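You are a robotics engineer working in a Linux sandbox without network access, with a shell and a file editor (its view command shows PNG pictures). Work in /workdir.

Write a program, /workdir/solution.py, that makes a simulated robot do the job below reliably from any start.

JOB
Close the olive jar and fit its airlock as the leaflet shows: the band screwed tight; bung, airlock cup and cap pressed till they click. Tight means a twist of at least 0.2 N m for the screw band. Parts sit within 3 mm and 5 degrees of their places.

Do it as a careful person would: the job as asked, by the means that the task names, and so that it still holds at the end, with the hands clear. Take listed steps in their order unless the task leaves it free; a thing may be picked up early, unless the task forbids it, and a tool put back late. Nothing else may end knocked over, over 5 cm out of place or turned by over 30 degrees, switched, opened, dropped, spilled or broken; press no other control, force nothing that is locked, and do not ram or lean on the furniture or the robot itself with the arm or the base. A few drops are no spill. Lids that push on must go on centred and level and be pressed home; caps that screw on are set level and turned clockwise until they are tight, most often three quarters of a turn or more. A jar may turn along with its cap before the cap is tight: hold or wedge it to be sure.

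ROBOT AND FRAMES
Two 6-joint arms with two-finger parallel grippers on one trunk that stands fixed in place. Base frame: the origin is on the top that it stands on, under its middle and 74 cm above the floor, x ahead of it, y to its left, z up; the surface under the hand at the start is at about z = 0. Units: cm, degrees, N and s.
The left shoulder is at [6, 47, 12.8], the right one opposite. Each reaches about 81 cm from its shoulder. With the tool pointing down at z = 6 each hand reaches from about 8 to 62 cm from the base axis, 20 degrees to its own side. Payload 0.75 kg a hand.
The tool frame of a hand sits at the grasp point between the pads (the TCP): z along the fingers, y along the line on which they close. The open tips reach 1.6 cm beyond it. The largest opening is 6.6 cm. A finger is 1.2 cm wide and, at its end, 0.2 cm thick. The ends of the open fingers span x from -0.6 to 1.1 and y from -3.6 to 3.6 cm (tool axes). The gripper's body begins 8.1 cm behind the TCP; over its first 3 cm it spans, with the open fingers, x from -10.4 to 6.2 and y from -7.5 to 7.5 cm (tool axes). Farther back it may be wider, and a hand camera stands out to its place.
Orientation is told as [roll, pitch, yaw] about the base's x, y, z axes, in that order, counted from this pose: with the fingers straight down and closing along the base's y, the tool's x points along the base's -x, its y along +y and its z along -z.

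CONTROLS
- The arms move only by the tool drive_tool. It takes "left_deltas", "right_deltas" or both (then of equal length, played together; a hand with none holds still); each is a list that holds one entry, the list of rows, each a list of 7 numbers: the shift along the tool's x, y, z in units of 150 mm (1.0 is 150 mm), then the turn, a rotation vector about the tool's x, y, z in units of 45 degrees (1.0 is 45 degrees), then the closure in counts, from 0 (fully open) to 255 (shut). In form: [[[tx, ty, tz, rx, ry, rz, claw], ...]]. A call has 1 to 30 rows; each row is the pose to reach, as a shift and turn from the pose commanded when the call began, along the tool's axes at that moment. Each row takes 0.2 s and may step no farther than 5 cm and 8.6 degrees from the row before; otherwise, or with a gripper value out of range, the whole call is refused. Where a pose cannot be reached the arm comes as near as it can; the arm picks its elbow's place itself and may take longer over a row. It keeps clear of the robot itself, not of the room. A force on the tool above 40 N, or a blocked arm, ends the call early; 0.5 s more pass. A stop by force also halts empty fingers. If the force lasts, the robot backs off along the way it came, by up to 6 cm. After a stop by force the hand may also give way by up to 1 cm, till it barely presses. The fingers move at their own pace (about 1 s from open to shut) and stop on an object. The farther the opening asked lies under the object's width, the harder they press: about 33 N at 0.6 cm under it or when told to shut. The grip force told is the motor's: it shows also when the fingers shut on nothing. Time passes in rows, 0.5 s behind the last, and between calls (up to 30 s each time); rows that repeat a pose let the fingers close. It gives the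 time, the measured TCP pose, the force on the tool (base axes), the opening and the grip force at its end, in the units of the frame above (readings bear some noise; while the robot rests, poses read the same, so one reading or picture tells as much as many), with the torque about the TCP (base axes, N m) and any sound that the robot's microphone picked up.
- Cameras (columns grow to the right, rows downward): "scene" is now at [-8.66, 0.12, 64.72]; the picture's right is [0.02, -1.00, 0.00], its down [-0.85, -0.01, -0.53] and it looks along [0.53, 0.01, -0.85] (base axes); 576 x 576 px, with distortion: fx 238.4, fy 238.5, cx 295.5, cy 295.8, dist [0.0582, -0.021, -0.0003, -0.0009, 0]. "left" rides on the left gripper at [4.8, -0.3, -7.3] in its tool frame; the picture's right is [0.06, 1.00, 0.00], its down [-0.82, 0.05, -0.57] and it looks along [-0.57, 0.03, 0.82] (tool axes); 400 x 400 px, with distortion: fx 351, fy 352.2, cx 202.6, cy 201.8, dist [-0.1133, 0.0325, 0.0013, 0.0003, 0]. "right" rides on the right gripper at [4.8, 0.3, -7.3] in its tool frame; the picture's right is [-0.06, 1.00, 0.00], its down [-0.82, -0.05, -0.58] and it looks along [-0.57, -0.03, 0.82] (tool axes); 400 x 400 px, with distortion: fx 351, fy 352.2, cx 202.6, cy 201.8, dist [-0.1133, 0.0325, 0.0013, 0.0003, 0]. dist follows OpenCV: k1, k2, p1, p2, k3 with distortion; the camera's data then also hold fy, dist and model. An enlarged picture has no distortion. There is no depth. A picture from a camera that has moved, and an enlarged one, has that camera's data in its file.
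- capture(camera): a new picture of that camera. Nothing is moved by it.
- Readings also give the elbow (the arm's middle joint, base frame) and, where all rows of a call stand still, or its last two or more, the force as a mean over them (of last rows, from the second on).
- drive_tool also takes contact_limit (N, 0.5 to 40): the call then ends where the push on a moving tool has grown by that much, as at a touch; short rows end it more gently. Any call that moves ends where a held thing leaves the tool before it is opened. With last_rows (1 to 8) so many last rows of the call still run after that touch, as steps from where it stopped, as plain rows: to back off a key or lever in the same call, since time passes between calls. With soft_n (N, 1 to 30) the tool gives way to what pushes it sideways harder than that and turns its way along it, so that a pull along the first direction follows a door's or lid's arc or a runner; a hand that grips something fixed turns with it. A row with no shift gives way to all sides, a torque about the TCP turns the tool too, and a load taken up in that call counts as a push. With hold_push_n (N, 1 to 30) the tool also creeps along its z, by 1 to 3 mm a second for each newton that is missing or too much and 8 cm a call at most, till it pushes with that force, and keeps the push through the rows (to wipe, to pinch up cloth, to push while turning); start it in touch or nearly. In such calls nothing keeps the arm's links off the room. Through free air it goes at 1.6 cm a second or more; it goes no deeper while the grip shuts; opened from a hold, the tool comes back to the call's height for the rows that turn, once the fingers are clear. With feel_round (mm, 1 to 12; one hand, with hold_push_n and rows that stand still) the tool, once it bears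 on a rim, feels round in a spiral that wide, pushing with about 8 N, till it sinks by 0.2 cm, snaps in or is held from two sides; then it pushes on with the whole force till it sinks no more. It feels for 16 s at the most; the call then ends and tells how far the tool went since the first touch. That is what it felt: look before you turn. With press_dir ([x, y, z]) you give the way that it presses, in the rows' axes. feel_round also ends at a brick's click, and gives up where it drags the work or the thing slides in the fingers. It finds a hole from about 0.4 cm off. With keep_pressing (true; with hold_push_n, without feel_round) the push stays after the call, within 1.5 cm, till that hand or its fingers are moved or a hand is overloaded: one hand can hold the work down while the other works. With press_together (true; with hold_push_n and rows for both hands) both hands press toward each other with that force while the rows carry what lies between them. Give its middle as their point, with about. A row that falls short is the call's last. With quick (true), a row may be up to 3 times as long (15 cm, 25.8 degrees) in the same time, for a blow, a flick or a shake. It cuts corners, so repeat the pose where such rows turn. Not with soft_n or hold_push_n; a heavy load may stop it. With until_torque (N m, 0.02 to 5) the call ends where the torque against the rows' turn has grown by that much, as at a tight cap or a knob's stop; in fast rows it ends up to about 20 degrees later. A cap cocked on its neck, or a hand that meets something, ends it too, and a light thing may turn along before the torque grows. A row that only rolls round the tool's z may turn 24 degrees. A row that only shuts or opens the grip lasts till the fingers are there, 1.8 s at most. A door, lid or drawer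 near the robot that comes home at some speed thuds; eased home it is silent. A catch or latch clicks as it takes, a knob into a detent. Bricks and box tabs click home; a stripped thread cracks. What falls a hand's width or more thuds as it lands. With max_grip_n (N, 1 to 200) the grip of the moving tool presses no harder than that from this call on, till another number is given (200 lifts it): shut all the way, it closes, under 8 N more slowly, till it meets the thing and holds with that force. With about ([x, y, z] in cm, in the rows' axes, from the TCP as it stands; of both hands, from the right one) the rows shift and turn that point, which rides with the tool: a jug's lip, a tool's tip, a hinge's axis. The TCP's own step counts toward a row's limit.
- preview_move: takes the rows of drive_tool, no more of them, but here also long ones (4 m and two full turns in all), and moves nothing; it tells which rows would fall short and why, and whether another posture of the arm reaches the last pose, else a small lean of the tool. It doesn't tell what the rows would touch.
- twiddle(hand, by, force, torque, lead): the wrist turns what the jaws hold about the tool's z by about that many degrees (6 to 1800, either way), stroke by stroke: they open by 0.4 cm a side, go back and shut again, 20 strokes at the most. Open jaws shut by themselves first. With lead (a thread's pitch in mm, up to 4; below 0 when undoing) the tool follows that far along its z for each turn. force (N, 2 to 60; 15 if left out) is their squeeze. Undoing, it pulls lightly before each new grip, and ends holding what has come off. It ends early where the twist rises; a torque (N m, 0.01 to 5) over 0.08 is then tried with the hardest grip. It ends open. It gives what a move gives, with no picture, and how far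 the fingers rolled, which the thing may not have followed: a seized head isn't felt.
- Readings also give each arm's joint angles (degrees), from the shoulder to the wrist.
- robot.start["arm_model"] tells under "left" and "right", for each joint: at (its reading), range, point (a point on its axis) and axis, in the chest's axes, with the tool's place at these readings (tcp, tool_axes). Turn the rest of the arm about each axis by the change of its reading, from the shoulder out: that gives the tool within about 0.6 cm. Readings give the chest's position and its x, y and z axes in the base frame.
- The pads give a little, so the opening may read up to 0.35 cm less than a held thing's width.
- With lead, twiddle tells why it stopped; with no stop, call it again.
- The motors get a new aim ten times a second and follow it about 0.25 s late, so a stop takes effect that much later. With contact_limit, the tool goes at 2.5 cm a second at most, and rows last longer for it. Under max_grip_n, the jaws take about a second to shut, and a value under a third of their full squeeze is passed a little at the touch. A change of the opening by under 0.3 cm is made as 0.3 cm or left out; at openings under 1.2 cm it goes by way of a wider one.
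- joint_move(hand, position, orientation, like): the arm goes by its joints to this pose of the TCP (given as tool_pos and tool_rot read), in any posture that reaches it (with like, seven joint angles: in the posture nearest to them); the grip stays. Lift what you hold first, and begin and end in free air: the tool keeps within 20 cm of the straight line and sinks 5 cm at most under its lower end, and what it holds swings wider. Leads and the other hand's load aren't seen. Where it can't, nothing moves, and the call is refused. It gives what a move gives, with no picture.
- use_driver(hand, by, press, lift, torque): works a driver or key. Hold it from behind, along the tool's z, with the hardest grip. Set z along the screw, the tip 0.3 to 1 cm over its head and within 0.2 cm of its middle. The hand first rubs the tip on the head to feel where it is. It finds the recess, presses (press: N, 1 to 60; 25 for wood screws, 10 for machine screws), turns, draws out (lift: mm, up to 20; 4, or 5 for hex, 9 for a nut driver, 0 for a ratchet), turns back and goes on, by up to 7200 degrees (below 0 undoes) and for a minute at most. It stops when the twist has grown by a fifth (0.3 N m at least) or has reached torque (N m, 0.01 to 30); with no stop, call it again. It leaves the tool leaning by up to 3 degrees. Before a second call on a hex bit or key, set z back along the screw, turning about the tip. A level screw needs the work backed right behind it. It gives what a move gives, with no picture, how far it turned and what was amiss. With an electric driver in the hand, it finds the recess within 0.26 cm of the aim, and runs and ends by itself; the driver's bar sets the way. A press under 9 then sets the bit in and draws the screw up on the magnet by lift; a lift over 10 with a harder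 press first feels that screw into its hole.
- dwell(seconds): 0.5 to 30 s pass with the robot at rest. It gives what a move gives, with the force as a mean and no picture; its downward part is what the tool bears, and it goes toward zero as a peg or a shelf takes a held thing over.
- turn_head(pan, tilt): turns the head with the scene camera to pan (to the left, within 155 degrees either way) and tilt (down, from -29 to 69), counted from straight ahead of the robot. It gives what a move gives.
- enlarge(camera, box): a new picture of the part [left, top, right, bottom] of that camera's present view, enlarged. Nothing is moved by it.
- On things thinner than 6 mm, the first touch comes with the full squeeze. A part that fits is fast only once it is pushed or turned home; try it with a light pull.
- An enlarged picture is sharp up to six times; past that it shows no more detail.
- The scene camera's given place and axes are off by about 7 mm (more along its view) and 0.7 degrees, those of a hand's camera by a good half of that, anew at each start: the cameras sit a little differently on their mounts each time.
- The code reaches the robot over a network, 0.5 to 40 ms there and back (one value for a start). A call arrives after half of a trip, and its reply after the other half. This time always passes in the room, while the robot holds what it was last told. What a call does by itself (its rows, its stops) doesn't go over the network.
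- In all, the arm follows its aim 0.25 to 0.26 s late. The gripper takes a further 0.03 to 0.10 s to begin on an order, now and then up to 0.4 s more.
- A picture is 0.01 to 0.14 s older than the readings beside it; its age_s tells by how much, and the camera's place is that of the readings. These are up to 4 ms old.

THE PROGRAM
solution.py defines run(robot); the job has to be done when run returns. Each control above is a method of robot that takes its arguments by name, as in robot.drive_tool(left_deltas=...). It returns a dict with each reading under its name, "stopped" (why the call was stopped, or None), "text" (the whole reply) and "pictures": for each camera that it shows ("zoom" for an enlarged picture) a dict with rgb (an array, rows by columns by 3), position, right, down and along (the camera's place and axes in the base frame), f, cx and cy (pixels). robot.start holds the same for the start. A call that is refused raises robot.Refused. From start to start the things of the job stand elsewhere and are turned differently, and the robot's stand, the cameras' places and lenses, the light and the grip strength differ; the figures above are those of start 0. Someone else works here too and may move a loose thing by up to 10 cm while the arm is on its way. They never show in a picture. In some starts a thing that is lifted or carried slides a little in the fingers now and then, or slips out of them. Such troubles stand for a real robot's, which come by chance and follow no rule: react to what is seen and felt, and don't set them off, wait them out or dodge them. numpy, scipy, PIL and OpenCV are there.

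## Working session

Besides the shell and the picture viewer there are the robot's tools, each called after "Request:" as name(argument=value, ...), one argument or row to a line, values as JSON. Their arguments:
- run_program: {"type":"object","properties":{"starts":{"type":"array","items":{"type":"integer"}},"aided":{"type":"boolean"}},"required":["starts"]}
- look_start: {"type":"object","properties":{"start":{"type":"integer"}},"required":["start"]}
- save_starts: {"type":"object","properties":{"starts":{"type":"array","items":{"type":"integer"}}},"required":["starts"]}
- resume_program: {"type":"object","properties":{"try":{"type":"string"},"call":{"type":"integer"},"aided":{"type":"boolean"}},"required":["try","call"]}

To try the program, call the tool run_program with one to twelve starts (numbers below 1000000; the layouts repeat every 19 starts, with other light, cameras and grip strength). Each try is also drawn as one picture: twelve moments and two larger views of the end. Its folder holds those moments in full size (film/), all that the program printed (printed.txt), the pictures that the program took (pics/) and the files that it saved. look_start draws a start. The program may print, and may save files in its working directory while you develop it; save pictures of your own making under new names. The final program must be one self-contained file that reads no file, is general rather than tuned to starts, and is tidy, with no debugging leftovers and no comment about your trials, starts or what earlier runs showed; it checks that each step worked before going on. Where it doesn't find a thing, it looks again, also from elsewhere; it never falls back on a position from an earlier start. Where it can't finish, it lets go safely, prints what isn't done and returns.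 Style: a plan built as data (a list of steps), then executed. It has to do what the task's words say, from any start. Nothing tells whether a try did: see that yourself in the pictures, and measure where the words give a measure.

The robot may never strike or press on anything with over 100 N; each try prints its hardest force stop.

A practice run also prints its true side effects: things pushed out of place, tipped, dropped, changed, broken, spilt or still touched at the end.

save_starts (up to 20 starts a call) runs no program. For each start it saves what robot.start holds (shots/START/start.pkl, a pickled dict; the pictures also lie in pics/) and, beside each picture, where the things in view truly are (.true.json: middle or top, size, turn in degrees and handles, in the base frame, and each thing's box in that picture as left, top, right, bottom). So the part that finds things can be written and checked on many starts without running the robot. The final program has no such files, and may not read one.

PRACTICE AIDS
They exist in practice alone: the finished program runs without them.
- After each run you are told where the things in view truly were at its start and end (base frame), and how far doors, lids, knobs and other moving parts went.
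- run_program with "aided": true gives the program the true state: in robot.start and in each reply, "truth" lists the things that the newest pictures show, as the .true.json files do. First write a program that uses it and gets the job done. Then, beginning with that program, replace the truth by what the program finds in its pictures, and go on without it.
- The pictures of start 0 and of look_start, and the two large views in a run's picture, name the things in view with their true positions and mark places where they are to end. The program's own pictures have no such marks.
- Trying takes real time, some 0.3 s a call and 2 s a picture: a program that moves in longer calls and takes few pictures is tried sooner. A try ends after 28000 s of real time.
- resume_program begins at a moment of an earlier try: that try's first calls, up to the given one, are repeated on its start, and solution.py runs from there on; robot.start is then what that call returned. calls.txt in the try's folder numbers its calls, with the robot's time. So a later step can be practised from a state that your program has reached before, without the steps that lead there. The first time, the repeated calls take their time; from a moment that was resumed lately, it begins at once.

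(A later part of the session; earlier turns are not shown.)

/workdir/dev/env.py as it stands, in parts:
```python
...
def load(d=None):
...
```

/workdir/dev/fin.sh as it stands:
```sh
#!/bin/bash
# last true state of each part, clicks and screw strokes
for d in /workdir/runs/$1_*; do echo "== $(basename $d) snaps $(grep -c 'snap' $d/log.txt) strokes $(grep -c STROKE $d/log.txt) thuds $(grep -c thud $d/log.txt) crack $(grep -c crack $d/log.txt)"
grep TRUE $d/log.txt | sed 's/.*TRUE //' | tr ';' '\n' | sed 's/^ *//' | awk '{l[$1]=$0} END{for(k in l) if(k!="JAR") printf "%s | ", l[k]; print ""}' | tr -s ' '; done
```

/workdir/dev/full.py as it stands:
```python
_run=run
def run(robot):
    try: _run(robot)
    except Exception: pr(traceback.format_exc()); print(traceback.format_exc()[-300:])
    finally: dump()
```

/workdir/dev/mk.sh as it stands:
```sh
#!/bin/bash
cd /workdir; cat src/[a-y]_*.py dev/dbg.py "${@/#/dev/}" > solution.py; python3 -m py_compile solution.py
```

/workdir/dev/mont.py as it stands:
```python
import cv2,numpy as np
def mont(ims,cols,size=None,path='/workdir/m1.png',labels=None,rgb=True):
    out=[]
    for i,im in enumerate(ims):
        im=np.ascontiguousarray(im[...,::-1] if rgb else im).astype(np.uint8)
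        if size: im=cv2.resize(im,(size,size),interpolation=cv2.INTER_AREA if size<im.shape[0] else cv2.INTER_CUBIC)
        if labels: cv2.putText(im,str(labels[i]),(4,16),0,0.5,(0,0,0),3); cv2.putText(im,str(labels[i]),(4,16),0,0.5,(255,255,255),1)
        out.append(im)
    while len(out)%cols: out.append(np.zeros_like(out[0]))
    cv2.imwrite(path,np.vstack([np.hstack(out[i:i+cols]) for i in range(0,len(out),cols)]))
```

Request:
resume_program(
  try="039_start19",
  call=52,
  aided=true,
)

```text
start 19: the program ran to its end; ended at 218 s after 58 calls; force stops 0; side effects: none; picture: runs/050_start19/film.png
truly, at the start (base frame, cm): olive jar middle [35.8, -1.9, 8.3], turned -153.0 degrees; stoneware weight middle [14.0, -5.2, 1.3], turned -83.0 degrees; rubber seal middle [15.7, 34.1, 0.4], turned 129.0 degrees; lid with a hole middle [28.9, 13.7, 1.1], turned -144.0 degrees; airlock float middle [21.8, 1.8, 1.7], turned -37.0 degrees; screw band middle [36.6, 23.0, 0.9], turned -67.0 degrees; rubber bung middle [25.8, -24.7, 1.3], turned -91.0 degrees; airlock cup middle [19.2, -13.6, 1.8], turned -100.0 degrees; airlock cap middle [26.1, -31.2, 0.6], turned 84.0 degrees; airlock holder middle [30.5, -16.0, 1.1], turned -90.0 degrees; leaflet middle [55.2, 33.4, 13.3], turned -97.0 degrees
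truly, at the end (base frame, cm): olive jar middle [35.8, -1.9, 8.3], turned -153.0 degrees; stoneware weight middle [35.7, -1.9, 14.4], turned -108.0 degrees; rubber seal middle [22.7, 24.8, 0.4], turned -35.0 degrees; lid with a hole middle [28.9, 13.7, 1.1], turned -144.0 degrees; airlock float middle [21.8, 1.8, 1.7], turned -37.0 degrees; screw band middle [36.6, 23.0, 0.9], turned -67.0 degrees; rubber bung middle [25.8, -24.7, 1.3], turned -91.0 degrees; airlock cup middle [19.2, -13.6, 1.8], turned -100.0 degrees; airlock cap middle [26.1, -31.2, 0.6], turned 84.0 degrees; leaflet middle [55.2, 33.4, 13.3], turned -97.0 degrees; airlock holder middle [30.5, -16.0, 1.1], turned -90.0 degrees
seal 180
seal the left hand has lost what it held
seal 0
fetched seal 1
```

```bash
cd /workdir/dev && ./mk.sh full.py
```

```text
(no output)
```

Request:
run_program(
  starts=[38,39,40,41,42,43,44,45,46,47,48,49],
  aided=true,
)

```text
start 38: the program ran to its end; ended at 817 s after 434 calls; force stops 0; side effects: none; picture: runs/051_start38/film.png
truly, at the start (base frame, cm): olive jar middle [35.8, -1.9, 8.3], turned -153.0 degrees; stoneware weight middle [14.0, -5.2, 1.3], turned -83.0 degrees; rubber seal middle [15.7, 34.1, 0.4], turned 129.0 degrees; lid with a hole middle [29.0, 13.6, 1.1], turned -144.0 degrees; airlock float middle [21.8, 1.8, 1.7], turned -37.0 degrees; screw band middle [36.6, 23.0, 0.9], turned -67.0 degrees; rubber bung middle [25.8, -24.7, 1.3], turned -91.0 degrees; airlock cup middle [19.2, -13.6, 1.8], turned -100.0 degrees; airlock cap middle [26.1, -31.3, 0.6], turned 84.0 degrees; airlock holder middle [30.5, -16.0, 1.1], turned -90.0 degrees; leaflet middle [55.2, 33.4, 13.3], turned -97.0 degrees
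truly, at the end (base frame, cm): olive jar middle [35.8, -2.1, 8.3], turned -155.0 degrees; stoneware weight middle [35.7, -2.0, 14.4], turned -109.0 degrees; lid with a hole middle [35.7, -2.0, 17.2], turned -143.0 degrees; screw band middle [35.8, -2.1, 16.2], turned 90.0 degrees; rubber bung middle [35.7, -2.0, 18.4], turned -97.0 degrees; airlock cup middle [35.7, -2.0, 21.4], turned -111.0 degrees; airlock cap middle [35.7, -2.0, 24.6], turned -33.0 degrees; leaflet middle [55.2, 33.4, 13.3], turned -97.0 degrees; airlock holder middle [30.5, -16.0, 1.1], turned -90.0 degrees
screw band: the right arm does not reach its goal
done

start 39: the program ran to its end; ended at 1629 s after 833 calls; force stops 0; side effects: none; picture: runs/051_start39/film.png
truly, at the start (base frame, cm): olive jar middle [28.0, 5.3, 8.3], turned -153.0 degrees; stoneware weight middle [41.1, 17.2, 1.3], turned -14.0 degrees; rubber seal middle [14.6, 14.7, 0.4], turned 10.0 degrees; lid with a hole middle [20.1, 35.6, 1.1], turned -76.0 degrees; airlock float middle [31.3, -20.0, 1.7], turned 24.0 degrees; screw band middle [35.9, 27.4, 0.9], turned -48.0 degrees; rubber bung middle [16.6, -4.5, 1.3], turned 22.0 degrees; airlock cup middle [42.1, -32.5, 1.8], turned -156.0 degrees; airlock cap middle [40.7, 1.5, 0.6], turned 9.0 degrees; airlock holder middle [35.5, -11.0, 1.1], turned -90.0 degrees; leaflet middle [56.6, 26.9, 13.3], turned -90.0 degrees
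truly, at the end (base frame, cm): olive jar middle [27.6, 5.7, 8.3], turned -158.0 degrees; stoneware weight middle [27.4, 5.7, 14.4], turned 96.0 degrees; lid with a hole middle [27.6, 5.6, 17.2], turned 86.0 degrees; screw band middle [27.6, 5.7, 16.2], turned 88.0 degrees; rubber bung middle [27.6, 5.6, 18.4], turned -31.0 degrees; airlock cup middle [27.6, 5.6, 21.4], turned -99.0 degrees; airlock cap middle [27.6, 5.6, 24.6], turned -38.0 degrees; leaflet middle [56.6, 26.9, 13.3], turned -90.0 degrees
put lid: the left hand has lost what it held
put cup: the cup does not lie in its place
put cup: the cup is not where it was expected
put cup: the cup is not where it was expected
put cup: the cup is not where it was expected
put cup: the cup is not where it was expected
put cup: the cup is not where it was expected
put cup: the cup is not where it was expected
put cup: the cup is not where it was expected
put cup: the cup is not where it was expected
put cup: the left arm does not reach its goal
done

start 40: the program ran to its end; ended at 783 s after 410 calls; force stops 0; side effects: none; picture: runs/051_start40/film.png
truly, at the start (base frame, cm): olive jar middle [28.8, -4.4, 8.3], turned -92.0 degrees; stoneware weight middle [10.5, 6.9, 1.3], turned 84.0 degrees; rubber seal middle [19.1, 23.4, 0.4], turned -59.0 degrees; lid with a hole middle [43.6, 2.6, 1.1], turned 43.0 degrees; airlock float middle [29.1, -16.4, 1.7], turned -14.0 degrees; screw band middle [32.6, 16.7, 0.9], turned 0.0 degrees; rubber bung middle [46.8, -14.0, 1.3], turned 47.0 degrees; airlock cup middle [21.3, 5.3, 1.8], turned -85.0 degrees; airlock cap middle [17.5, -9.9, 0.6], turned 17.0 degrees; airlock holder middle [35.5, -21.0, 1.1], turned -90.0 degrees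; leaflet middle [61.9, 25.5, 13.3], turned -89.0 degrees
truly, at the end (base frame, cm): olive jar middle [28.9, -4.6, 8.3], turned -94.0 degrees; stoneware weight middle [28.7, -4.6, 14.4], turned -18.0 degrees; lid with a hole middle [28.8, -4.5, 17.2], turned 13.0 degrees; screw band middle [28.9, -4.6, 16.2], turned -52.0 degrees; rubber bung middle [28.8, -4.5, 18.4], turned 89.0 degrees; airlock cup middle [28.8, -4.5, 21.4], turned 132.0 degrees; airlock cap middle [28.8, -4.5, 24.6], turned 99.0 degrees; airlock holder middle [35.5, -21.0, 1.1], turned -90.0 degrees; leaflet middle [61.9, 25.5, 13.3], turned -89.0 degrees
done

start 41: the program ran to its end; ended at 748 s after 429 calls; force stops 0; side effects: none; picture: runs/051_start41/film.png
truly, at the start (base frame, cm): olive jar middle [30.0, 2.2, 8.3], turned 95.0 degrees; stoneware weight middle [27.4, 18.5, 1.3], turned -40.0 degrees; rubber seal middle [18.6, 24.5, 0.4], turned 110.0 degrees; lid with a hole middle [10.9, 8.9, 1.1], turned 177.0 degrees; airlock float middle [17.8, 3.7, 1.7], turned -43.0 degrees; screw band middle [22.5, 35.8, 0.9], turned -10.0 degrees; rubber bung middle [23.0, -27.5, 1.3], turned 99.0 degrees; airlock cup middle [7.6, -15.1, 1.8], turned 94.0 degrees; airlock cap middle [23.4, -20.8, 0.6], turned -115.0 degrees; airlock holder middle [20.5, -11.0, 1.1], turned -90.0 degrees; leaflet middle [47.2, 36.8, 13.3], turned -103.0 degrees
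truly, at the end (base frame, cm): olive jar middle [30.0, 2.2, 8.3], turned 95.0 degrees; stoneware weight middle [29.9, 2.3, 14.4], turned -66.0 degrees; lid with a hole middle [30.0, 2.3, 17.2], turned -163.0 degrees; screw band middle [30.0, 2.2, 16.2], turned -139.0 degrees; rubber bung middle [30.0, 2.3, 18.4], turned 109.0 degrees; airlock cup middle [30.0, 2.3, 21.4], turned -101.0 degrees; airlock cap middle [30.0, 2.3, 24.6], turned 149.0 degrees; leaflet middle [47.2, 36.8, 13.3], turned -103.0 degrees
done

start 42: the program ran to its end; ended at 877 s after 459 calls; force stops 0; side effects: none; picture: runs/051_start42/film.png
truly, at the start (base frame, cm): olive jar middle [24.5, 10.4, 8.3], turned 9.0 degrees; stoneware weight middle [24.0, 27.7, 1.3], turned 175.0 degrees; rubber seal middle [9.1, 25.2, 0.4], turned -80.0 degrees; lid with a hole middle [38.2, 8.8, 1.1], turned 15.0 degrees; airlock float middle [13.2, -20.2, 1.7], turned -71.0 degrees; screw band middle [28.1, 36.6, 0.9], turned 87.0 degrees; rubber bung middle [15.6, -10.1, 1.3], turned 3.0 degrees; airlock cup middle [35.4, -18.6, 1.8], turned -22.0 degrees; airlock cap middle [23.2, -32.5, 0.6], turned 102.0 degrees; airlock holder middle [30.5, -6.0, 1.1], turned -90.0 degrees; leaflet middle [56.2, 28.3, 13.3], turned -91.0 degrees
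truly, at the end (base frame, cm): olive jar middle [24.5, 10.5, 8.3], turned 8.0 degrees; stoneware weight middle [24.6, 10.3, 14.4], turned -89.0 degrees; lid with a hole middle [24.5, 10.6, 17.2], turned -68.0 degrees; screw band middle [24.5, 10.5, 16.2], turned -142.0 degrees; rubber bung middle [24.5, 10.6, 18.4], turned 10.0 degrees; airlock cup middle [24.5, 10.6, 21.4], turned -112.0 degrees; airlock cap middle [24.5, 10.6, 24.6], turned 148.0 degrees; leaflet middle [56.2, 28.3, 13.3], turned -91.0 degrees
put weight: the weight is not where it was expected
done

start 43: the program ran to its end; ended at 854 s after 480 calls; force stops 0; side effects: none; picture: runs/051_start43/film.png
truly, at the start (base frame, cm): olive jar middle [16.9, 6.6, 8.3], turned -31.0 degrees; stoneware weight middle [40.6, 13.2, 1.3], turned 30.0 degrees; rubber seal middle [20.3, 27.2, 0.4], turned 82.0 degrees; lid with a hole middle [43.4, -3.9, 1.1], turned -56.0 degrees; airlock float middle [22.7, -12.2, 1.7], turned -126.0 degrees; screw band middle [39.2, 32.7, 0.9], turned 96.0 degrees; rubber bung middle [25.5, -5.7, 1.3], turned 70.0 degrees; airlock cup middle [3.8, -15.4, 1.8], turned 140.0 degrees; airlock cap middle [43.4, -22.5, 0.6], turned 39.0 degrees; airlock holder middle [30.5, -16.0, 1.1], turned -90.0 degrees; leaflet middle [61.4, 16.6, 13.3], turned -82.0 degrees
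truly, at the end (base frame, cm): olive jar middle [16.9, 6.7, 8.3], turned -31.0 degrees; lid with a hole middle [16.9, 6.6, 17.2], turned -25.0 degrees; screw band middle [16.9, 6.7, 16.2], turned -126.0 degrees; rubber bung middle [16.9, 6.6, 18.4], turned 49.0 degrees; airlock cup middle [16.9, 6.6, 21.4], turned 126.0 degrees; airlock cap middle [16.9, 6.6, 24.6], turned 94.0 degrees; airlock holder middle [30.5, -16.0, 1.1], turned -90.0 degrees
put cup: there is no free way for the left arm
put cup: the left arm does not reach its goal
done

start 44: the program ran to its end; ended at 1292 s after 597 calls; force stops 0; side effects: none; picture: runs/051_start44/film.png
truly, at the start (base frame, cm): olive jar middle [23.5, 3.2, 8.3], turned -113.0 degrees; stoneware weight middle [42.1, 39.9, 1.3], turned -113.0 degrees; rubber seal middle [11.3, 26.7, 0.4], turned -106.0 degrees; lid with a hole middle [32.7, 18.8, 1.1], turned 166.0 degrees; airlock float middle [41.6, -31.8, 1.7], turned -125.0 degrees; screw band middle [32.8, 35.4, 0.9], turned 73.0 degrees; rubber bung middle [11.9, 10.2, 1.3], turned -87.0 degrees; airlock cup middle [43.9, -12.2, 1.8], turned -148.0 degrees; airlock cap middle [38.1, -1.0, 0.6], turned -75.0 degrees; airlock holder middle [35.5, -11.0, 1.1], turned -90.0 degrees; leaflet middle [63.7, 22.3, 13.3], turned -81.0 degrees
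truly, at the end (base frame, cm): olive jar middle [23.5, 3.3, 8.3], turned -112.0 degrees; stoneware weight middle [23.5, 3.3, 14.4], turned -140.0 degrees; lid with a hole middle [23.5, 3.3, 17.2], turned 150.0 degrees; screw band middle [23.5, 3.3, 16.2], turned -151.0 degrees; rubber bung middle [23.5, 3.3, 18.4], turned 125.0 degrees; airlock cup middle [23.5, 3.3, 21.4], turned -51.0 degrees; airlock cap middle [23.5, 3.3, 24.6], turned -12.0 degrees; airlock holder middle [35.5, -11.0, 1.1], turned -90.0 degrees
put bung: the bung is not where it was expected
put cup: the cup is not where it was expected
put cup: the cup is not where it was expected
put cup: the cup is not where it was expected
put cup: the cup is not where it was expected
put cup: the cup is not where it was expected
put cup: the cup is not where it was expected
put cup: the cup is not where it was expected
put cup: the cup is not where it was expected
put cup: the cup is not where it was expected
put cup: the cup is not where it was expected
put cup: the cup is not where it was expected
put cup: the cup is not where it was expected
put cup: the cup is not where it was expected
done

start 45: the program ran to its end; ended at 1091 s after 558 calls; force stops 0; side effects: none; picture: runs/051_start45/film.png
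truly, at the start (base frame, cm): olive jar middle [40.8, 3.8, 8.3], turned -9.0 degrees; stoneware weight middle [11.8, 16.8, 1.3], turned -127.0 degrees; rubber seal middle [29.3, 24.9, 0.4], turned 34.0 degrees; lid with a hole middle [33.9, 16.0, 1.1], turned 100.0 degrees; airlock float middle [39.1, -27.2, 1.7], turned 174.0 degrees; screw band middle [43.1, 31.6, 0.9], turned -55.0 degrees; rubber bung middle [25.8, -26.7, 1.3], turned 147.0 degrees; airlock cup middle [13.2, -20.2, 1.8], turned 118.0 degrees; airlock cap middle [14.7, -2.7, 0.6], turned -83.0 degrees; airlock holder middle [35.5, -11.0, 1.1], turned -90.0 degrees; leaflet middle [62.9, 25.3, 13.3], turned -98.0 degrees
truly, at the end (base frame, cm): olive jar middle [40.7, 3.8, 8.3], turned -10.0 degrees; stoneware weight middle [40.9, 3.7, 14.4], turned -102.0 degrees; rubber seal middle [40.8, 3.7, 16.3], turned 41.0 degrees; lid with a hole middle [40.8, 3.8, 17.2], turned 64.0 degrees; screw band middle [40.7, 3.8, 16.2], turned 148.0 degrees; rubber bung middle [40.8, 3.8, 18.4], turned -23.0 degrees; airlock cup middle [40.8, 3.8, 21.4], turned -112.0 degrees; airlock cap middle [40.8, 3.8, 24.6], turned 54.0 degrees
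screw band: the left arm does not reach its goal
screw band: the band does not get tight
put cap: the cap does not go into its place
done

start 46: the program ran to its end; ended at 870 s after 474 calls; force stops 0; side effects: none; picture: runs/051_start46/film.png
truly, at the start (base frame, cm): olive jar middle [27.6, -8.0, 8.3], turned -98.0 degrees; stoneware weight middle [12.9, 2.6, 1.3], turned 97.0 degrees; rubber seal middle [38.6, 0.2, 0.4], turned -93.0 degrees; lid with a hole middle [14.3, 29.9, 1.1], turned -12.0 degrees; airlock float middle [26.2, -34.2, 1.7], turned 27.0 degrees; screw band middle [38.4, 15.5, 0.9], turned 5.0 degrees; rubber bung middle [37.5, -32.8, 1.3], turned 27.0 degrees; airlock cup middle [45.3, -8.3, 1.8], turned 167.0 degrees; airlock cap middle [18.8, -21.5, 0.6], turned -34.0 degrees; airlock holder middle [35.5, -21.0, 1.1], turned -90.0 degrees
truly, at the end (base frame, cm): olive jar middle [27.3, -8.5, 8.3], turned -102.0 degrees; stoneware weight middle [27.1, -8.4, 14.4], turned 12.0 degrees; lid with a hole middle [27.3, -8.4, 17.2], turned -156.0 degrees; screw band middle [27.3, -8.5, 16.2], turned 136.0 degrees; rubber bung middle [27.3, -8.4, 18.4], turned 58.0 degrees; airlock cup middle [27.3, -8.4, 21.4], turned 99.0 degrees; airlock cap middle [27.3, -8.4, 24.6], turned -62.0 degrees; airlock holder middle [35.5, -21.0, 1.1], turned -90.0 degrees
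put cup: the cup is not where it was expected
done

start 47: the program ran to its end; ended at 794 s after 434 calls; force stops 0; side effects: none; picture: runs/051_start47/film.png
truly, at the start (base frame, cm): olive jar middle [30.5, 10.1, 8.3], turned 67.0 degrees; stoneware weight middle [7.1, 28.3, 1.3], turned -146.0 degrees; rubber seal middle [37.9, 44.1, 0.4], turned 174.0 degrees; lid with a hole middle [36.5, 34.3, 1.1], turned -101.0 degrees; airlock float middle [41.1, 2.3, 1.7], turned 166.0 degrees; screw band middle [21.4, 31.7, 0.9], turned -154.0 degrees; rubber bung middle [37.7, 21.2, 1.3], turned -176.0 degrees; airlock cup middle [19.3, -6.1, 1.8], turned 166.0 degrees; airlock cap middle [30.0, -27.2, 0.6], turned -10.0 degrees; leaflet middle [59.9, 38.5, 13.3], turned -97.0 degrees; airlock holder middle [30.5, -6.0, 1.1], turned -90.0 degrees
truly, at the end (base frame, cm): olive jar middle [29.5, 10.9, 8.3], turned 54.0 degrees; stoneware weight middle [29.4, 11.1, 14.4], turned 97.0 degrees; rubber seal middle [29.5, 10.9, 16.3], turned 106.0 degrees; lid with a hole middle [29.4, 11.0, 17.2], turned -151.0 degrees; screw band middle [29.5, 10.9, 16.2], turned -23.0 degrees; rubber bung middle [29.4, 11.0, 18.4], turned -153.0 degrees; airlock cup middle [29.4, 11.0, 21.4], turned -99.0 degrees; airlock cap middle [29.4, 11.0, 24.6], turned 45.0 degrees; leaflet middle [59.9, 38.5, 13.3], turned -97.0 degrees
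done

start 48: the program ran to its end; ended at 748 s after 410 calls; force stops 0; side effects: none; picture: runs/051_start48/film.png
truly, at the start (base frame, cm): olive jar middle [19.6, -4.5, 8.3], turned -38.0 degrees; stoneware weight middle [31.6, 6.3, 1.3], turned 93.0 degrees; rubber seal middle [37.8, -15.8, 0.4], turned 16.0 degrees; lid with a hole middle [7.3, -17.9, 1.1], turned 111.0 degrees; airlock float middle [32.7, -35.2, 1.7], turned 37.0 degrees; screw band middle [20.3, 24.1, 0.9], turned -84.0 degrees; rubber bung middle [13.8, -28.1, 1.3], turned -131.0 degrees; airlock cup middle [1.9, -32.0, 1.8], turned -53.0 degrees; airlock cap middle [24.1, -30.6, 0.6], turned 20.0 degrees; leaflet middle [53.0, 23.1, 13.3], turned -83.0 degrees; airlock holder middle [25.5, -21.0, 1.1], turned -90.0 degrees
truly, at the end (base frame, cm): olive jar middle [19.5, -4.4, 8.3], turned -39.0 degrees; lid with a hole middle [19.4, -4.4, 17.2], turned 86.0 degrees; screw band middle [19.5, -4.4, 16.2], turned -72.0 degrees; rubber bung middle [19.4, -4.4, 18.4], turned 140.0 degrees; airlock cup middle [19.4, -4.4, 21.4], turned -116.0 degrees; airlock cap middle [19.4, -4.4, 24.6], turned 48.0 degrees; airlock holder middle [25.5, -21.0, 1.1], turned -90.0 degrees; leaflet middle [53.0, 23.1, 13.3], turned -83.0 degrees
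done

start 49: the program ran to its end; ended at 803 s after 438 calls; force stops 0; side effects: none; picture: runs/051_start49/film.png
truly, at the start (base frame, cm): olive jar middle [27.9, -6.1, 8.3], turned -101.0 degrees; stoneware weight middle [14.6, -19.1, 1.3], turned -106.0 degrees; rubber seal middle [27.0, 30.2, 0.4], turned -1.0 degrees; lid with a hole middle [39.1, 15.8, 1.1], turned 92.0 degrees; airlock float middle [7.2, -20.1, 1.7], turned 162.0 degrees; screw band middle [40.0, -2.3, 0.9], turned -165.0 degrees; rubber bung middle [53.2, -34.3, 1.3], turned 44.0 degrees; airlock cup middle [48.6, -15.4, 1.8], turned -63.0 degrees; airlock cap middle [22.1, -27.8, 0.6], turned -99.0 degrees; airlock holder middle [35.5, -21.0, 1.1], turned -90.0 degrees; leaflet middle [63.7, 19.7, 13.3], turned -99.0 degrees
truly, at the end (base frame, cm): olive jar middle [27.9, -6.4, 8.3], turned -104.0 degrees; rubber seal middle [27.8, -6.3, 16.3], turned -11.0 degrees; lid with a hole middle [27.8, -6.3, 17.2], turned 65.0 degrees; screw band middle [27.9, -6.4, 16.2], turned 33.0 degrees; rubber bung middle [27.8, -6.3, 18.4], turned 92.0 degrees; airlock cup middle [27.8, -6.3, 21.4], turned -146.0 degrees; airlock cap middle [27.8, -6.3, 24.6], turned -82.0 degrees; airlock holder middle [35.5, -21.0, 1.1], turned -90.0 degrees
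done
```

```bash
cd /workdir/runs && ../dev/fin.sh 051 | cut -c1-420; grep -n "take.*cup" -A22 051_start44/log.txt | grep -v SURVEY | cut -c1-150 | head -64
```

```text
== 051_start38 snaps 3 strokes 9 thuds 0 crack 0
bung [-0.1 0.1 18.4] tilt 0 | cap [-0.1 0.1 24.7] tilt 0 | weight [-0.1 0.1 14.4] tilt 0 | lid [-0.1 0.1 17.2] tilt 0 | cup [-0.1 0.1 21.4] tilt 0 | band [ 0. 0. 16.2] tilt 0 yaw 90.0 | seal [-0.1 0.1 16.3] tilt 0 | float [-0.1 0.2 22.1] tilt 0 | 
== 051_start39 snaps 3 strokes 7 thuds 1 crack 0
bung [ 0. -0.1 18.4] tilt 0 | cap [-0.1 -0.1 24.7] tilt 0 | weight [-0.2 0. 14.4] tilt 0 | lid [ 0. -0.1 17.2] tilt 0 | cup [-0.1 -0.1 21.4] tilt 0 | band [ 0. 0. 16.2] tilt 0 yaw 88.0 | seal [ 0. 0. 16.3] tilt 0 | float [ 0.1 -0.2 22.1] tilt 0 | 
== 051_start40 snaps 3 strokes 7 thuds 0 crack 0
bung [-0.1 0.1 18.4] tilt 0 | cap [-0.1 0.1 24.7] tilt 0 | weight [-0.2 0. 14.4] tilt 0 | lid [-0.1 0.1 17.2] tilt 0 | cup [-0.1 0.1 21.4] tilt 0 | band [ 0. 0. 16.2] tilt 0 yaw -52.0 | seal [-0.1 0.1 16.3] tilt 0 | float [-0.1 0.3 22.1] tilt 0 | 
== 051_start41 snaps 3 strokes 7 thuds 0 crack 0
bung [ 0. 0.1 18.4] tilt 0 | cap [ 0. 0.1 24.7] tilt 0 | weight [-0.1 0.1 14.4] tilt 0 | lid [ 0. 0.1 17.2] tilt 0 | cup [ 0. 0.1 21.4] tilt 0 | band [ 0. 0. 16.2] tilt 0 yaw -139.0 | seal [ 0. 0.1 16.3] tilt 0 | float [ 0. -0.1 22.1] tilt 0 | 
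== 051_start42 snaps 3 strokes 7 thuds 0 crack 0
bung [ 0. 0.1 18.4] tilt 0 | cap [ 0. 0.1 24.7] tilt 0 | weight [ 0.1 -0.2 14.4] tilt 0 | lid [ 0. 0.1 17.2] tilt 0 | cup [ 0. 0.1 21.4] tilt 0 | band [ 0. 0. 16.2] tilt 0 yaw -142.0 | seal [ 0. 0. 16.3] tilt 0 | float [ 0. 0. 22.1] tilt 0 | 
== 051_start43 snaps 3 strokes 7 thuds 0 crack 0
bung [ 0. 0. 18.4] tilt 0 | cap [ 0.1 -0.1 24.7] tilt 0 | weight [-0.1 0.1 14.4] tilt 0 | lid [ 0. -0.1 17.2] tilt 0 | cup [ 0. 0. 21.4] tilt 0 | band [ 0. 0. 16.2] tilt 0 yaw -126.0 | seal [ 0. 0.1 16.3] tilt 0 | float [ 0.1 0.1 22.1] tilt 0 | 
== 051_start44 snaps 3 strokes 7 thuds 0 crack 0
bung [ 0. 0. 18.4] tilt 0 | cap [ 0. 0. 24.7] tilt 0 | weight [ 0. 0. 14.4] tilt 0 | lid [ 0. 0. 17.2] tilt 0 | cup [ 0. 0. 21.4] tilt 0 | band [ 0. 0. 16.2] tilt 0 yaw -151.0 | seal [ 0. 0.1 16.3] tilt 0 | float [ 0.1 0.1 22.1] tilt 0 | 
== 051_start45 snaps 3 strokes 11 thuds 0 crack 0
bung [ 0.1 0. 18.4] tilt 0 | cap [ 0.1 -0.1 24.7] tilt 0 | weight [ 0.2 -0.1 14.4] tilt 0 | lid [ 0.1 0. 17.2] tilt 0 | cup [ 0.1 0. 21.4] tilt 0 | band [ 0. 0. 16.2] tilt 0 yaw 148.0 | seal [ 0.1 -0.1 16.3] tilt 0 | float [ 0.3 -0.2 22.1] tilt 0 | 
== 051_start46 snaps 3 strokes 7 thuds 0 crack 0
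bung [ 0. 0.1 18.4] tilt 0 | cap [ 0. 0.1 24.7] tilt 0 | weight [-0.2 0.1 14.4] tilt 0 | lid [ 0. 0.1 17.2] tilt 0 | cup [ 0. 0.1 21.4] tilt 0 | band [ 0. 0. 16.2] tilt 0 yaw 136.0 | seal [ 0. 0. 16.3] tilt 0 | float [ 0.1 0. 22.1] tilt 0 | 
== 051_start47 snaps 3 strokes 7 thuds 0 crack 0
bung [-0.1 0.1 18.4] tilt 0 | cap [-0.1 0.1 24.7] tilt 0 | weight [-0.1 0.2 14.4] tilt 0 | lid [-0.1 0.1 17.2] tilt 0 | cup [-0.1 0.1 21.4] tilt 0 | band [ 0. 0. 16.2] tilt 0 yaw -23.0 | seal [ 0. 0. 16.3] tilt 0 | float [ 0. 0. 22.1] tilt 0 | 
== 051_start48 snaps 3 strokes 7 thuds 0 crack 0
bung [-0.1 0. 18.4] tilt 0 | cap [-0.1 0. 24.7] tilt 0 | weight [ 0. 0.2 14.4] tilt 0 | lid [-0.1 0. 17.2] tilt 0 | cup [-0.1 0. 21.4] tilt 0 | band [ 0. 0. 16.2] tilt 0 yaw -72.0 | seal [-0.1 0. 16.3] tilt 0 | float [-0.1 0. 22.1] tilt 0 | 
== 051_start49 snaps 3 strokes 7 thuds 0 crack 0
bung [-0.1 0.1 18.4] tilt 0 | cap [-0.1 0.1 24.7] tilt 0 | weight [ 0. 0.1 14.4] tilt 0 | lid [-0.1 0.1 17.2] tilt 0 | cup [-0.1 0.1 21.4] tilt 0 | band [ 0. 0. 16.2] tilt 0 yaw 33.0 | seal [-0.1 0.1 16.3] tilt 0 | float [-0.1 0.1 22.1] tilt 0 | 
259:[267 506] take right cup
260-[271 520]    TRUE bung [ 0.   0.  18.4] tilt 0
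261-[271 520]   fit#133 cup moved [-1.14 -1.57  0.09] turn [0.03 2.52 4.25] at [ 57.51 -66.69   2.04] sup 0.23 fill 0.00 
262-[271 520]   fit#134 cup moved [-0.65 -2.04  0.85] turn [ 0.35 -3.55  2.91] at [ 56.87 -68.9    2.67] sup 0.69 fill 0.00 
263-[271 520]   fit#135 cup moved [ 0.31 -1.92  1.17] turn [0.04 1.58 0.81] at [ 57.88 -68.66   3.74] sup 0.46 fill 0.00 
264-[271 520]   fit#136 cup moved [-0.55 -2.07  0.69] turn [-0.17  0.31  1.96] at [ 56.97 -68.88   2.32] sup 0.52 fill 0.00 
265-[271 520]   fit#137 cup moved [ 1.24 -1.74  1.86] turn [-0.18  0.68  3.06] at [ 65.73 -67.8    3.86] sup 0.71 fill 0.00 
266-[271 520]   fit#138 cup moved [ 1.66 -1.76  0.98] turn [-0.54 -1.16  3.64] at [ 66.09 -67.79   3.51] sup 0.55 fill 0.00 
267-[271 520]   fit#139 cup moved [ 1.23 -1.8   1.06] turn [ 0.51 -4.39  2.91] at [ 65.72 -67.87   2.95] sup 0.58 fill 0.00 
268:[272 520] take right cup
269-[274 529]   fit#141 cup moved [ 0.   -0.08 -0.28] turn [-0.28  2.41  1.01] at [ 65.73 -67.82   1.37] sup 0.10 fill 0.49 
270-[274 529]   fit#142 cup moved [0.6  1.24 0.42] turn [ 0.66 -5.43 -1.62] at [ 66.34 -66.68   2.13] sup 0.38 fill 0.59 
271-[274 529]   fit#143 cup moved [1.97 1.16 1.55] turn [-0.46  4.   -1.  ] at [ 67.71 -66.72   3.1 ] sup 0.35 fill 0.79 
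272-[274 529]   fit#144 cup moved [2.03 1.16 1.57] turn [ 0.55 -3.72  0.27] at [ 67.75 -66.64   2.75] sup 0.44 fill 0.79 
273-[274 529]   fit#145 cup moved [ 1.28  1.49 -0.39] turn [ 0.97 -6.3  -2.74] at [ 60.08 -67.09   0.59] sup 0.47 fill 0.86 
274-[274 529]   fit#146 cup moved [ 1.28  1.54 -0.63] turn [ 0.79 -6.68 -1.38] at [ 60.05 -67.13   0.76] sup 0.46 fill 0.84 
275-[274 529]   fit#147 cup moved [ 1.25  1.41 -0.02] turn [ 1.17 -4.11 -3.69] at [ 60.1  -67.11   0.67] sup 0.41 fill 0.87 
276-[276 529]   fit#149 cup moved [-0.57 -0.12  0.84] turn [ 0.67 -7.61  0.08] at [ 68.63 -66.65   3.1 ] sup 0.47 fill 0.91 
277-[276 529] TROUBLE the cup is not where it was expected
278-[276 529] start_afresh 8
280-[285 546] put cup
281-[285 546] relay
282:[285 546] take right cup
283-[288 568]   fit#153 cup moved [-1.3  -1.49 -0.1 ] turn [0.04 2.18 3.93] at [ 57.28 -66.57   1.83] sup 0.21 fill 0.00 
284-[288 568]   fit#154 cup moved [-0.46 -1.94  1.09] turn [ 0.32 -3.59  3.74] at [ 56.84 -68.74   2.7 ] sup 0.57 fill 0.01 
285-[288 568]   fit#155 cup moved [ 0.17 -1.91  0.8 ] turn [0.2  1.13 1.58] at [ 57.51 -68.58   3.13] sup 0.43 fill 0.00 
286-[288 568]   fit#156 cup moved [-0.51 -1.99  0.88] turn [-0.27  0.64  2.77] at [ 56.79 -68.73   2.33] sup 0.50 fill 0.00 
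287-[288 568]   fit#157 cup moved [ 1.31 -1.71  1.41] turn [-0.12 -0.53  3.89] at [ 65.57 -67.69   3.27] sup 0.64 fill 0.00 
288-[288 568]   fit#158 cup moved [ 1.72 -1.65  1.61] turn [-0.61 -2.44  4.51] at [ 65.91 -67.59   4.01] sup 0.54 fill 0.00 
289-[288 568]   fit#159 cup moved [ 1.28 -1.79  0.53] turn [ 0.45 -3.12  3.51] at [ 65.55 -67.79   2.12] sup 0.57 fill 0.01 
290:[289 568] take right cup
291-[291 576]   fit#161 cup moved [ 2.77 -0.58  1.52] turn [ 0.95 -7.98  0.22] at [ 68.32 -68.27   3.82] sup 0.10 fill 0.94 
292-[291 576]   fit#162 cup moved [ 0.28 -2.1   0.77] turn [ 0.58 -5.69  0.81] at [ 68.53 -70.32   4.93] sup 0.82 fill 0.99 
293-[291 576]   fit#163 cup moved [ 0.08 -0.21  0.29] turn [ 0.22  1.54 -1.5 ] at [ 68.35 -68.58   4.43] sup 0.55 fill 0.98 
294-[291 576]   fit#164 cup moved [-0.27  0.44  1.62] turn [  1.52 -12.45   0.56] at [ 67.98 -67.81   5.77] sup 0.52 fill 0.98 
295-[291 576]   fit#165 cup moved [-1.56  1.69 -1.21] turn [ 0.39 -2.02  1.  ] at [ 59.85 -67.49   2.48] sup 0.39 fill 0.85 
296-[291 576]   fit#166 cup moved [-0.05  1.85 -1.14] turn [ 0.82 -1.82  2.21] at [ 61.44 -67.39   2.98] sup 0.33 fill 0.95 
297-[291 576]   fit#167 cup moved [-1.64  1.47 -0.21] turn [ 0.95 -8.03 -1.65] at [ 59.76 -67.55   2.69] sup 0.42 fill 0.87 
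298-[293 576]   fit#169 cup moved [-0.44 -1.05  0.36] turn [  1.33 -13.75   2.2 ] at [ 68.53 -67.37   3.  ] sup 0.59 fill 0.98 
299:[293 576] take right cup
300-[295 587]   fit#170 cup moved [ 0.   -0.01  0.08] turn [ 0.43 -3.11 -0.86] at [ 68.63 -70.38   2.08] sup 0.51 fill 0.57 
301-[295 587]   fit#171 cup moved [-0.01 -0.03  0.18] turn [-0.    0.    0.01] at [ 68.63 -70.4    2.25] sup 0.52 fill 0.57 
302-[295 587]   fit#172 cup moved [ 0.    0.01 -0.05] turn [-0.85  6.92  0.  ] at [ 68.63 -70.36   2.02] sup 0.52 fill 0.57 
303-[295 587]   fit#173 cup moved [-0.05 -0.12  2.21] turn [ 0.56 -4.51  0.16] at [ 68.58 -70.49   4.13] sup 0.26 fill 0.63 
304-[295 587]   fit#174 cup moved [0.48 1.82 0.22] turn [ 0.96 -7.45  0.97] at [ 62.17 -69.46   1.84] sup 0.20 fill 0.88 
305-[295 587]   fit#175 cup moved [ 0.03  0.78 -0.3 ] turn [-0.2   1.03 -0.43] at [ 61.76 -70.41   2.27] sup 0.19 fill 0.78 
306-[295 587]   fit#176 cup moved [ 0.85 -0.35  0.38] turn [ 0.9  -7.66  0.51] at [ 62.59 -71.6    1.56] sup 0.38 fill 0.92 
307-[296 587] TROUBLE the cup is not where it was expected
308-[296 587] start_afresh 8
310-[305 600] put cup
311-[305 600] relay
312:[305 600] take right cup
313-[308 622]   fit#181 cup moved [-1.61 -1.73 -0.75] turn [-0.02 -1.56  6.72] at [ 57.03 -67.01   0.96] sup 0.32 fill 0.00 
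314-[308 622]   fit#182 cup moved [-0.02 -0.   -0.05] turn [-0.04  0.32  0.06] at [ 57.01 -67.02   0.93] sup 0.31 fill 0.00 
315-[308 622]   fit#183 cup moved [-0.08 -0.02  0.2 ] turn [-0.05  0.78  0.39] at [ 56.98 -67.05   1.64] sup 0.33 fill 0.00 
316-[308 622]   fit#184 cup moved [-0.55 -0.07  0.32] turn [-0.4   3.72 -0.01] at [ 56.5  -67.09   1.08] sup 0.34 fill 0.00 
317-[308 622]   fit#185 cup moved [ 1.48 -1.89  0.27] turn [ 0.12 -1.05  0.39] at [ 65.49 -68.14   1.3 ] sup 0.58 fill 0.00 
318-[308 622]   fit#186 cup moved [ 1.34  0.18 -0.92] turn [-0.41  3.68  0.21] at [ 65.35 -66.08   0.24] sup 0.55 fill 0.00 
319-[308 622]   fit#187 cup moved [1.17 0.11 0.29] turn [ 0.39 -3.17  0.38] at [ 65.17 -66.14   1.02] sup 0.33 fill 0.00 
320:[309 622] take right cup
321-[311 630]   fit#189 cup moved [ 0.04  0.02 -0.19] turn [ 0.08 -0.7   1.04] at [ 65.53 -68.06   1.65] sup 0.09 fill 0.52 
322-[311 630]   fit#190 cup moved [0.45 1.38 0.33] turn [ 0.59 -4.5  -0.08] at [ 65.96 -66.69   2.25] sup 0.51 fill 0.58 
323-[311 630]   fit#191 cup moved [2.01 1.41 0.95] turn [-0.28  3.76 -1.6 ] at [ 67.53 -66.75   2.8 ] sup 0.31 fill 0.79 
324-[311 630]   fit#192 cup moved [2.03 1.38 1.09] turn [ 0.25 -1.64  0.31] at [ 67.54 -66.66   2.41] sup 0.38 fill 0.78 
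```

```bash
cd /workdir/runs && grep -n "SURVEY\|TROUBLE" 051_start44/log.txt | cut -c1-330 | head -12; grep -n "SURVEY\|TROUBLE" 051_start44/log.txt | tail -3| cut -c1-330;  grep -n "SURVEY\|TROUBLE\|TRUE cup\|TEXT" 051_start39/log.txt | cut -c1-250 | head -40
```

```text
3:[6 6] SURVEY jar[23.12  3.83]s0:0.95 lid[31.75 19.2 ]s0:0.99 float[ 41.22 -31.24]s0:0.99 bung[11.17 10.56]s0:0.97 cap[37.29 -0.46]s0:0.97 band[31.64 35.62]s0:0.94 seal[10.47 26.88]s0:0.94 weight[40.72 40.09]s0:0.93 cup[ 62.04 -64.9 ]s90:0.90 fix 142
169:[201 370] TROUBLE the bung is not where it was expected
172:[209 377] SURVEY jar[23.09  3.86]s0:0.90 float[ 41.22 -31.24]s0:0.99 cap[37.29 -0.46]s0:0.97 bung[6.73 4.78]s0:0.95 cup[ 62.14 -64.9 ]s90:0.88 fix 142
277:[276 529] TROUBLE the cup is not where it was expected
279:[285 546] SURVEY jar[23.15  3.87]s0:0.88 float[ 41.22 -31.24]s0:0.98 cap[37.29 -0.46]s0:0.96 cup[ 62.09 -64.9 ]s90:0.89 fix 142
307:[296 587] TROUBLE the cup is not where it was expected
309:[305 600] SURVEY jar[23.17  3.87]s0:0.87 float[ 41.22 -31.24]s0:0.99 cap[37.29 -0.45]s0:0.96 cup[ 62.14 -64.91]s90:0.89 fix 142
328:[312 630] TROUBLE the cup is not where it was expected
330:[321 647] SURVEY jar[23.17  3.88]s0:0.88 float[ 41.22 -31.24]s0:0.98 cap[37.29 -0.45]s0:0.96 cup[ 62.09 -64.91]s90:0.89 fix 142
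350:[328 676] TROUBLE the cup is not where it was expected
352:[336 689] SURVEY jar[23.17  3.88]s0:0.87 float[ 41.22 -31.24]s0:0.99 cap[37.29 -0.45]s0:0.96 cup[ 62.05 -64.91]s90:0.91 fix 142
372:[343 718] TROUBLE the cup is not where it was expected
475:[438 985] SURVEY jar[23.17  3.88]s0:0.86 float[ 41.22 -31.24]s0:0.99 cap[37.29 -0.46]s0:0.96 cup[ 62.15 -64.88]s90:0.89 fix 142
486:[441 1002] TROUBLE the cup is not where it was expected
488:[449 1017] SURVEY jar[23.17  3.88]s0:0.87 float[ 41.22 -31.24]s0:0.98 cap[37.29 -0.46]s0:0.96 cup[ 43.26 -11.59]s90:0.88 fix 142
3:[6 6] SURVEY jar[27.79  3.81]s0:0.89 bung[16.32 -6.27]s0:0.99 lid[19.3 34.1]s0:0.97 float[ 31.6 -22.2]s0:0.97 seal[14.02 13.26]s0:0.96 band[35.32 25.93]s0:0.95 weight[40.76 15.78]s0:0.94 cup[ 42.89 -34.98]s90:0.73 fix 142
95:[109 200] TEXT heard: thud
96:[109 200] TROUBLE the left hand has lost what it held
98:[117 206] SURVEY jar[27.74  3.82]s0:0.90 bung[16.32 -6.27]s0:0.99 float[ 31.6  -22.21]s0:0.98 band[35.33 25.94]s0:0.95 lid[18.03  9.02]s0:0.95 cup[ 42.93 -35.13]s90:0.82 fix 142
169:[190 366] TEXT the left tool went since the first touch: [-0.05, -0.05, -0.36]
289:[338 643] TEXT heard: snap
314:[358 684]    TRUE cup [ -0.1 -11.7  26.6] tilt 1
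317:[360 687]    TRUE cup [-7.7 -7.4 26.9] tilt 1
351:[381 733]    TRUE cup [-0.1  0.  23.5] tilt 1
361:[383 738]    TRUE cup [ 0.   0.  23.6] tilt 1
371:[388 749]    TRUE cup [ 0.1 -0.1 23.7] tilt 4
381:[393 761]    TRUE cup [ 0.   0.1 23.8] tilt 1
402:[397 770]    TRUE cup [ 0.   0.  21.6] tilt 3
422:[407 791] TROUBLE the cup does not lie in its place
425:[415 799] SURVEY jar[27.62  4.3 ]s0:0.82 float[ 31.61 -22.21]s0:0.97 cap[40.79 -0.18]s0:0.75 fix 142
437:[423 823] TROUBLE the cup is not where it was expected
439:[431 834] SURVEY jar[27.59  4.3 ]s0:0.84 float[ 31.6  -22.21]s0:0.97 cap[40.8  -0.19]s0:0.74 fix 142
451:[439 858] TROUBLE the cup is not where it was expected
453:[447 869] SURVEY jar[27.56  4.28]s0:0.83 float[ 31.61 -22.21]s0:0.98 cap[40.79 -0.18]s0:0.75 fix 142
465:[455 893] TROUBLE the cup is not where it was expected
467:[463 904] SURVEY jar[27.55  4.3 ]s0:0.83 float[ 31.6 -22.2]s0:0.98 cap[40.8  -0.19]s0:0.75 fix 142
479:[471 928] TROUBLE the cup is not where it was expected
481:[479 938] SURVEY jar[27.76  4.35]s0:0.82 float[ 31.61 -22.2 ]s0:0.98 cap[40.79 -0.18]s0:0.77 fix 142
493:[487 962] TROUBLE the cup is not where it was expected
495:[495 973] SURVEY jar[27.58  4.3 ]s0:0.84 float[ 31.61 -22.2 ]s0:0.98 cap[40.79 -0.18]s0:0.76 fix 142
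507:[503 996] TROUBLE the cup is not where it was expected
509:[511 1007] SURVEY jar[27.51  4.27]s0:0.80 float[ 31.61 -22.2 ]s0:0.97 cap[40.79 -0.19]s0:0.75 fix 142
521:[519 1031] TROUBLE the cup is not where it was expected
523:[527 1042] SURVEY jar[27.55  4.29]s0:0.84 float[ 31.6 -22.2]s0:0.97 cap[40.8  -0.19]s0:0.75 fix 142
535:[535 1065] TROUBLE the cup is not where it was expected
537:[543 1076] SURVEY jar[27.68  4.32]s0:0.81 float[ 31.6  -22.19]s0:0.98 cap[40.79 -0.18]s0:0.74 fix 142
552:[562 1115]    TRUE cup [-0.3 -0.5 24.5] tilt 1
563:[573 1140] SURVEY jar[27.7   4.32]s0:0.85 float[ 31.6  -22.21]s0:0.98 cup[15.07 20.13]s90:0.93 cap[40.79 -0.18]s0:0.75 fix 142
578:[589 1176]    TRUE cup [-8.   4.9 26.6] tilt 2
589:[591 1181]    TRUE cup [-1.6  1.3 23.8] tilt 1
599:[594 1188]    TRUE cup [-0.1 -0.2 23.4] tilt 1
609:[601 1204]    TRUE cup [ 0.  -0.1 23.2] tilt 3
619:[608 1220]    TRUE cup [ 0.   0.1 23.5] tilt 2
639:[617 1240]    TRUE cup [ 0.1 -0.1 23.7] tilt 1
659:[623 1254]    TRUE cup [ 0.  -0.1 23.6] tilt 1
```

```bash
cd /workdir/runs && sed -n '395,450p' 051_start39/log.txt | grep -v SURVEY | cut -c1-170; grep -n "SURVEY" 051_start39/log.txt | head -1 | cut -c1-400; cd ../dev; cat > t38.py <<'EOF'
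from env import *
ims=[]
for d,k in (('051_start44',0),('051_start44',2),('051_start39',0)):
    S=load('/workdir/runs/'+d); v=S[k]['view']; ims.append(v.rgb)
mont(ims,3,530)
EOF
python3 t38.py
```

```text
[395 765]   fit#243 cup moved [0.1  0.36 0.19] turn [-9.2   3.44 -0.05] at [27.74  6.25 20.65] sup 0.60 fill 1.00 
[395 765]   fit#244 cup moved [ 0.07  0.35 -0.2 ] turn [-1.13 -0.41  0.39] at [27.4   5.34 20.75] sup 0.43 fill 0.99 
[395 765]   fit#245 cup moved [0.08 0.56 0.63] turn [-3.39  0.41 -0.44] at [28.1   7.28 21.2 ] sup 0.33 fill 0.99 
[395 765]   fit#246 cup moved [-0.08  0.01  0.06] turn [ 3.27 -1.99  0.53] at [27.17  4.82 21.21] sup 0.37 fill 0.99 
[395 765]   fit#247 cup moved [-0.17 -0.19  0.19] turn [1.14 0.61 0.84] at [28.    7.26 21.11] sup 0.37 fill 0.95 
[395 765]   fit#248 bung moved [ 0.    0.05 -0.04] turn [-0.  0.  0.] at [27.7   5.98  0.7 ] sup 0.97 fill 0.87 rel [-0.09 -0.05  0.  ]
[396 770] bear 1.88 0.0 went [ 0.03  0.   -1.75] F [-0.9, -1.5, 6.3]
[397 770]    TRUE cup [ 0.   0.  21.6] tilt 3
[397 770]   fit#249 cup moved [0.1  0.03 0.02] turn [ 1.72 -0.96  0.03] at [27.81  6.06 18.85] sup 0.63 fill 0.98 rel [-0.49 -0.27 -0.01]
[397 770]   fit#250 cup moved [0.1  0.04 0.02] turn [ 2.01 -0.94  0.03] at [27.8   6.08 18.86] sup 0.63 fill 0.98 rel [-0.48 -0.38 -0.01]
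[397 770]   fit#251 cup moved [-0.41 -0.93 -0.28] turn [-1.16  1.88 -0.34] at [26.94  4.47 18.72] sup 0.48 fill 0.90 rel [ 2.79  5.96 -0.67]
[397 770]   fit#252 cup moved [0.12 0.37 0.18] turn [-6.19  4.9   0.39] at [27.66  6.39 18.93] sup 0.55 fill 0.99 rel [-0.03 -1.92 -0.06]
[397 770]   fit#253 cup moved [-0.33 -0.77  0.06] turn [ 3.65 -2.36  0.47] at [27.11  4.47 19.17] sup 0.37 fill 0.92 rel [ 2.77  8.3  -1.43]
[397 770]   fit#254 cup moved [0.09 0.45 0.46] turn [ 0.45 -2.   -0.77] at [28.25  7.33 19.39] sup 0.36 fill 0.97 rel [-4.42 -8.68 -1.94]
[397 770]   fit#255 cup moved [-0.11 -0.27  0.03] turn [-2.    0.02  0.6 ] at [27.06  4.29 19.7 ] sup 0.28 fill 0.93 rel [ 4.95 13.86 -5.06]
[397 770]   fit#256 cup moved [0.22 0.01 0.26] turn [0.63 0.28 0.41] at [28.41  7.38 19.4 ] sup 0.47 fill 0.94 rel [ -5.22 -12.42  -4.28]
[397 770]   fit#257 bung moved [ 0.05 -0.04  0.05] turn [-0.1  -0.04  0.  ] at [27.76  5.92  0.75] sup 0.53 fill 0.70 rel [0.06 0.11 0.  ]
[397 770] GAUGE cup held [0.11 0.07 0.25] slant 1.4 sup 0.63 w 3.52
[400 778] in_place cup
[400 778] come_over cup
[403 787]    TRUE weight [-0.2  0.  14.4] tilt 0; seal [ 0.   0.  16.3] tilt 0; cup [ 0.  -0.1 21.5] tilt 0
[403 787]   fit#258 bung+cup moved [-0.08 -0.57  0.04] turn [-0.01  0.02  0.  ] at [26.81  3.7   0.64] sup 0.70 fill 0.91 
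[406 791]   fit#259 bung+cup moved [0.03 0.48 0.27] turn [-0.01  0.    0.  ] at [26.85  4.18  0.91] sup 0.75 fill 0.86 
[407 791]    TRUE lid [ 0.  -0.1 17.2] tilt 0
[407 791]   fit#260 cup moved [ 0.   -0.25 -0.07] turn [-4.08  0.14  0.  ] at [26.84  3.69 18.74] sup 0.99 fill 0.87 rel [ 0.05  1.77 -0.05]
[407 791]   fit#261 bung moved [0. 0. 0.] turn [0. 0. 0.] at [26.85  4.18  0.91] sup 0.00 fill 0.00 rel [-0.01 -0.5   0.  ]
[407 791] GAUGE cup free [-0.01 -0.5  -0.07] slant 4.1 sup 0.99 w 1.7
[407 791] TROUBLE the cup does not lie in its place
[407 791] start_afresh 8
[413 799]    TRUE band [ 0.   0.  16.2] tilt 0 yaw 88.0
[415 799] put cup
[415 799] in_place cup
[415 799] come_over cup
[417 808]   fit#265 bung+cup moved [-0.03 -0.53 -0.26] turn [-0.02  0.02  0.  ] at [26.81  3.65  0.65] sup 0.67 fill 0.91 
[420 813]   fit#266 bung+cup moved [0.02 0.54 0.23] turn [-0.01  0.    0.  ] at [26.84  4.2   0.88] sup 0.77 fill 0.86 
[421 813]   fit#267 cup moved [ 0.   -0.25 -0.06] turn [-4.13  0.05  0.  ] at [26.84  3.7  18.73] sup 0.98 fill 0.87 rel [ 0.02  1.79 -0.05]
[421 813]   fit#268 bung moved [0. 0. 0.] turn [0. 0. 0.] at [26.84  4.2   0.88] sup 0.00 fill 0.00 rel [-0.  -0.5  0. ]
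[421 813] GAUGE cup free [-0.   -0.5  -0.05] slant 4.1 sup 0.98 w 2.3
[421 813] relay
[421 813] take left cup
[423 823]   fit#269 cup moved [-1.44  0.4  -1.41] turn [-0.53  1.39 -0.1 ] at [25.32  4.06 17.32] sup 0.22 fill 0.85 
[423 823] TROUBLE the cup is not where it was expected
[423 823] start_afresh 8
[431 834] put cup
[431 834] in_place cup
[431 834] come_over cup
[433 843]   fit#273 bung+cup moved [-0.01 -0.53 -0.27] turn [-0.01  0.02  0.  ] at [26.82  3.67  0.61] sup 0.67 fill 0.92 
[436 848]   fit#274 bung+cup moved [0.01 0.54 0.31] turn [-0.01  0.    0.  ] at [26.85  4.21  0.92] sup 0.79 fill 0.85 
[437 848]   fit#275 cup moved [ 0.01 -0.25 -0.06] turn [-4.15  0.01  0.  ] at [26.86  3.71 18.77] sup 0.95 fill 0.86 rel [-0.01  1.79 -0.05]
[437 848]   fit#276 bung moved [0. 0. 0.] turn [0. 0. 0.] at [26.85  4.22  0.92] sup 0.00 fill 0.00 rel [ 0.01 -0.5   0.  ]
[437 848] GAUGE cup free [ 0.01 -0.5  -0.05] slant 4.2 sup 0.95 w 6.4
[437 848] relay
[437 848] take left cup
[439 858]   fit#277 cup moved [-1.3  0.3 -1.6] turn [-0.89 -0.42  0.03] at [25.58  3.96 17.18] sup 0.23 fill 0.86 
3:[6 6] SURVEY jar[27.79  3.81]s0:0.89 bung[16.32 -6.27]s0:0.99 lid[19.3 34.1]s0:0.97 float[ 31.6 -22.2]s0:0.97 seal[14.02 13.26]s0:0.96 band[35.32 25.93]s0:0.95 weight[40.76 15.78]s0:0.94 cup[ 42.89 -34.98]s90:0.73 fix 142
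```

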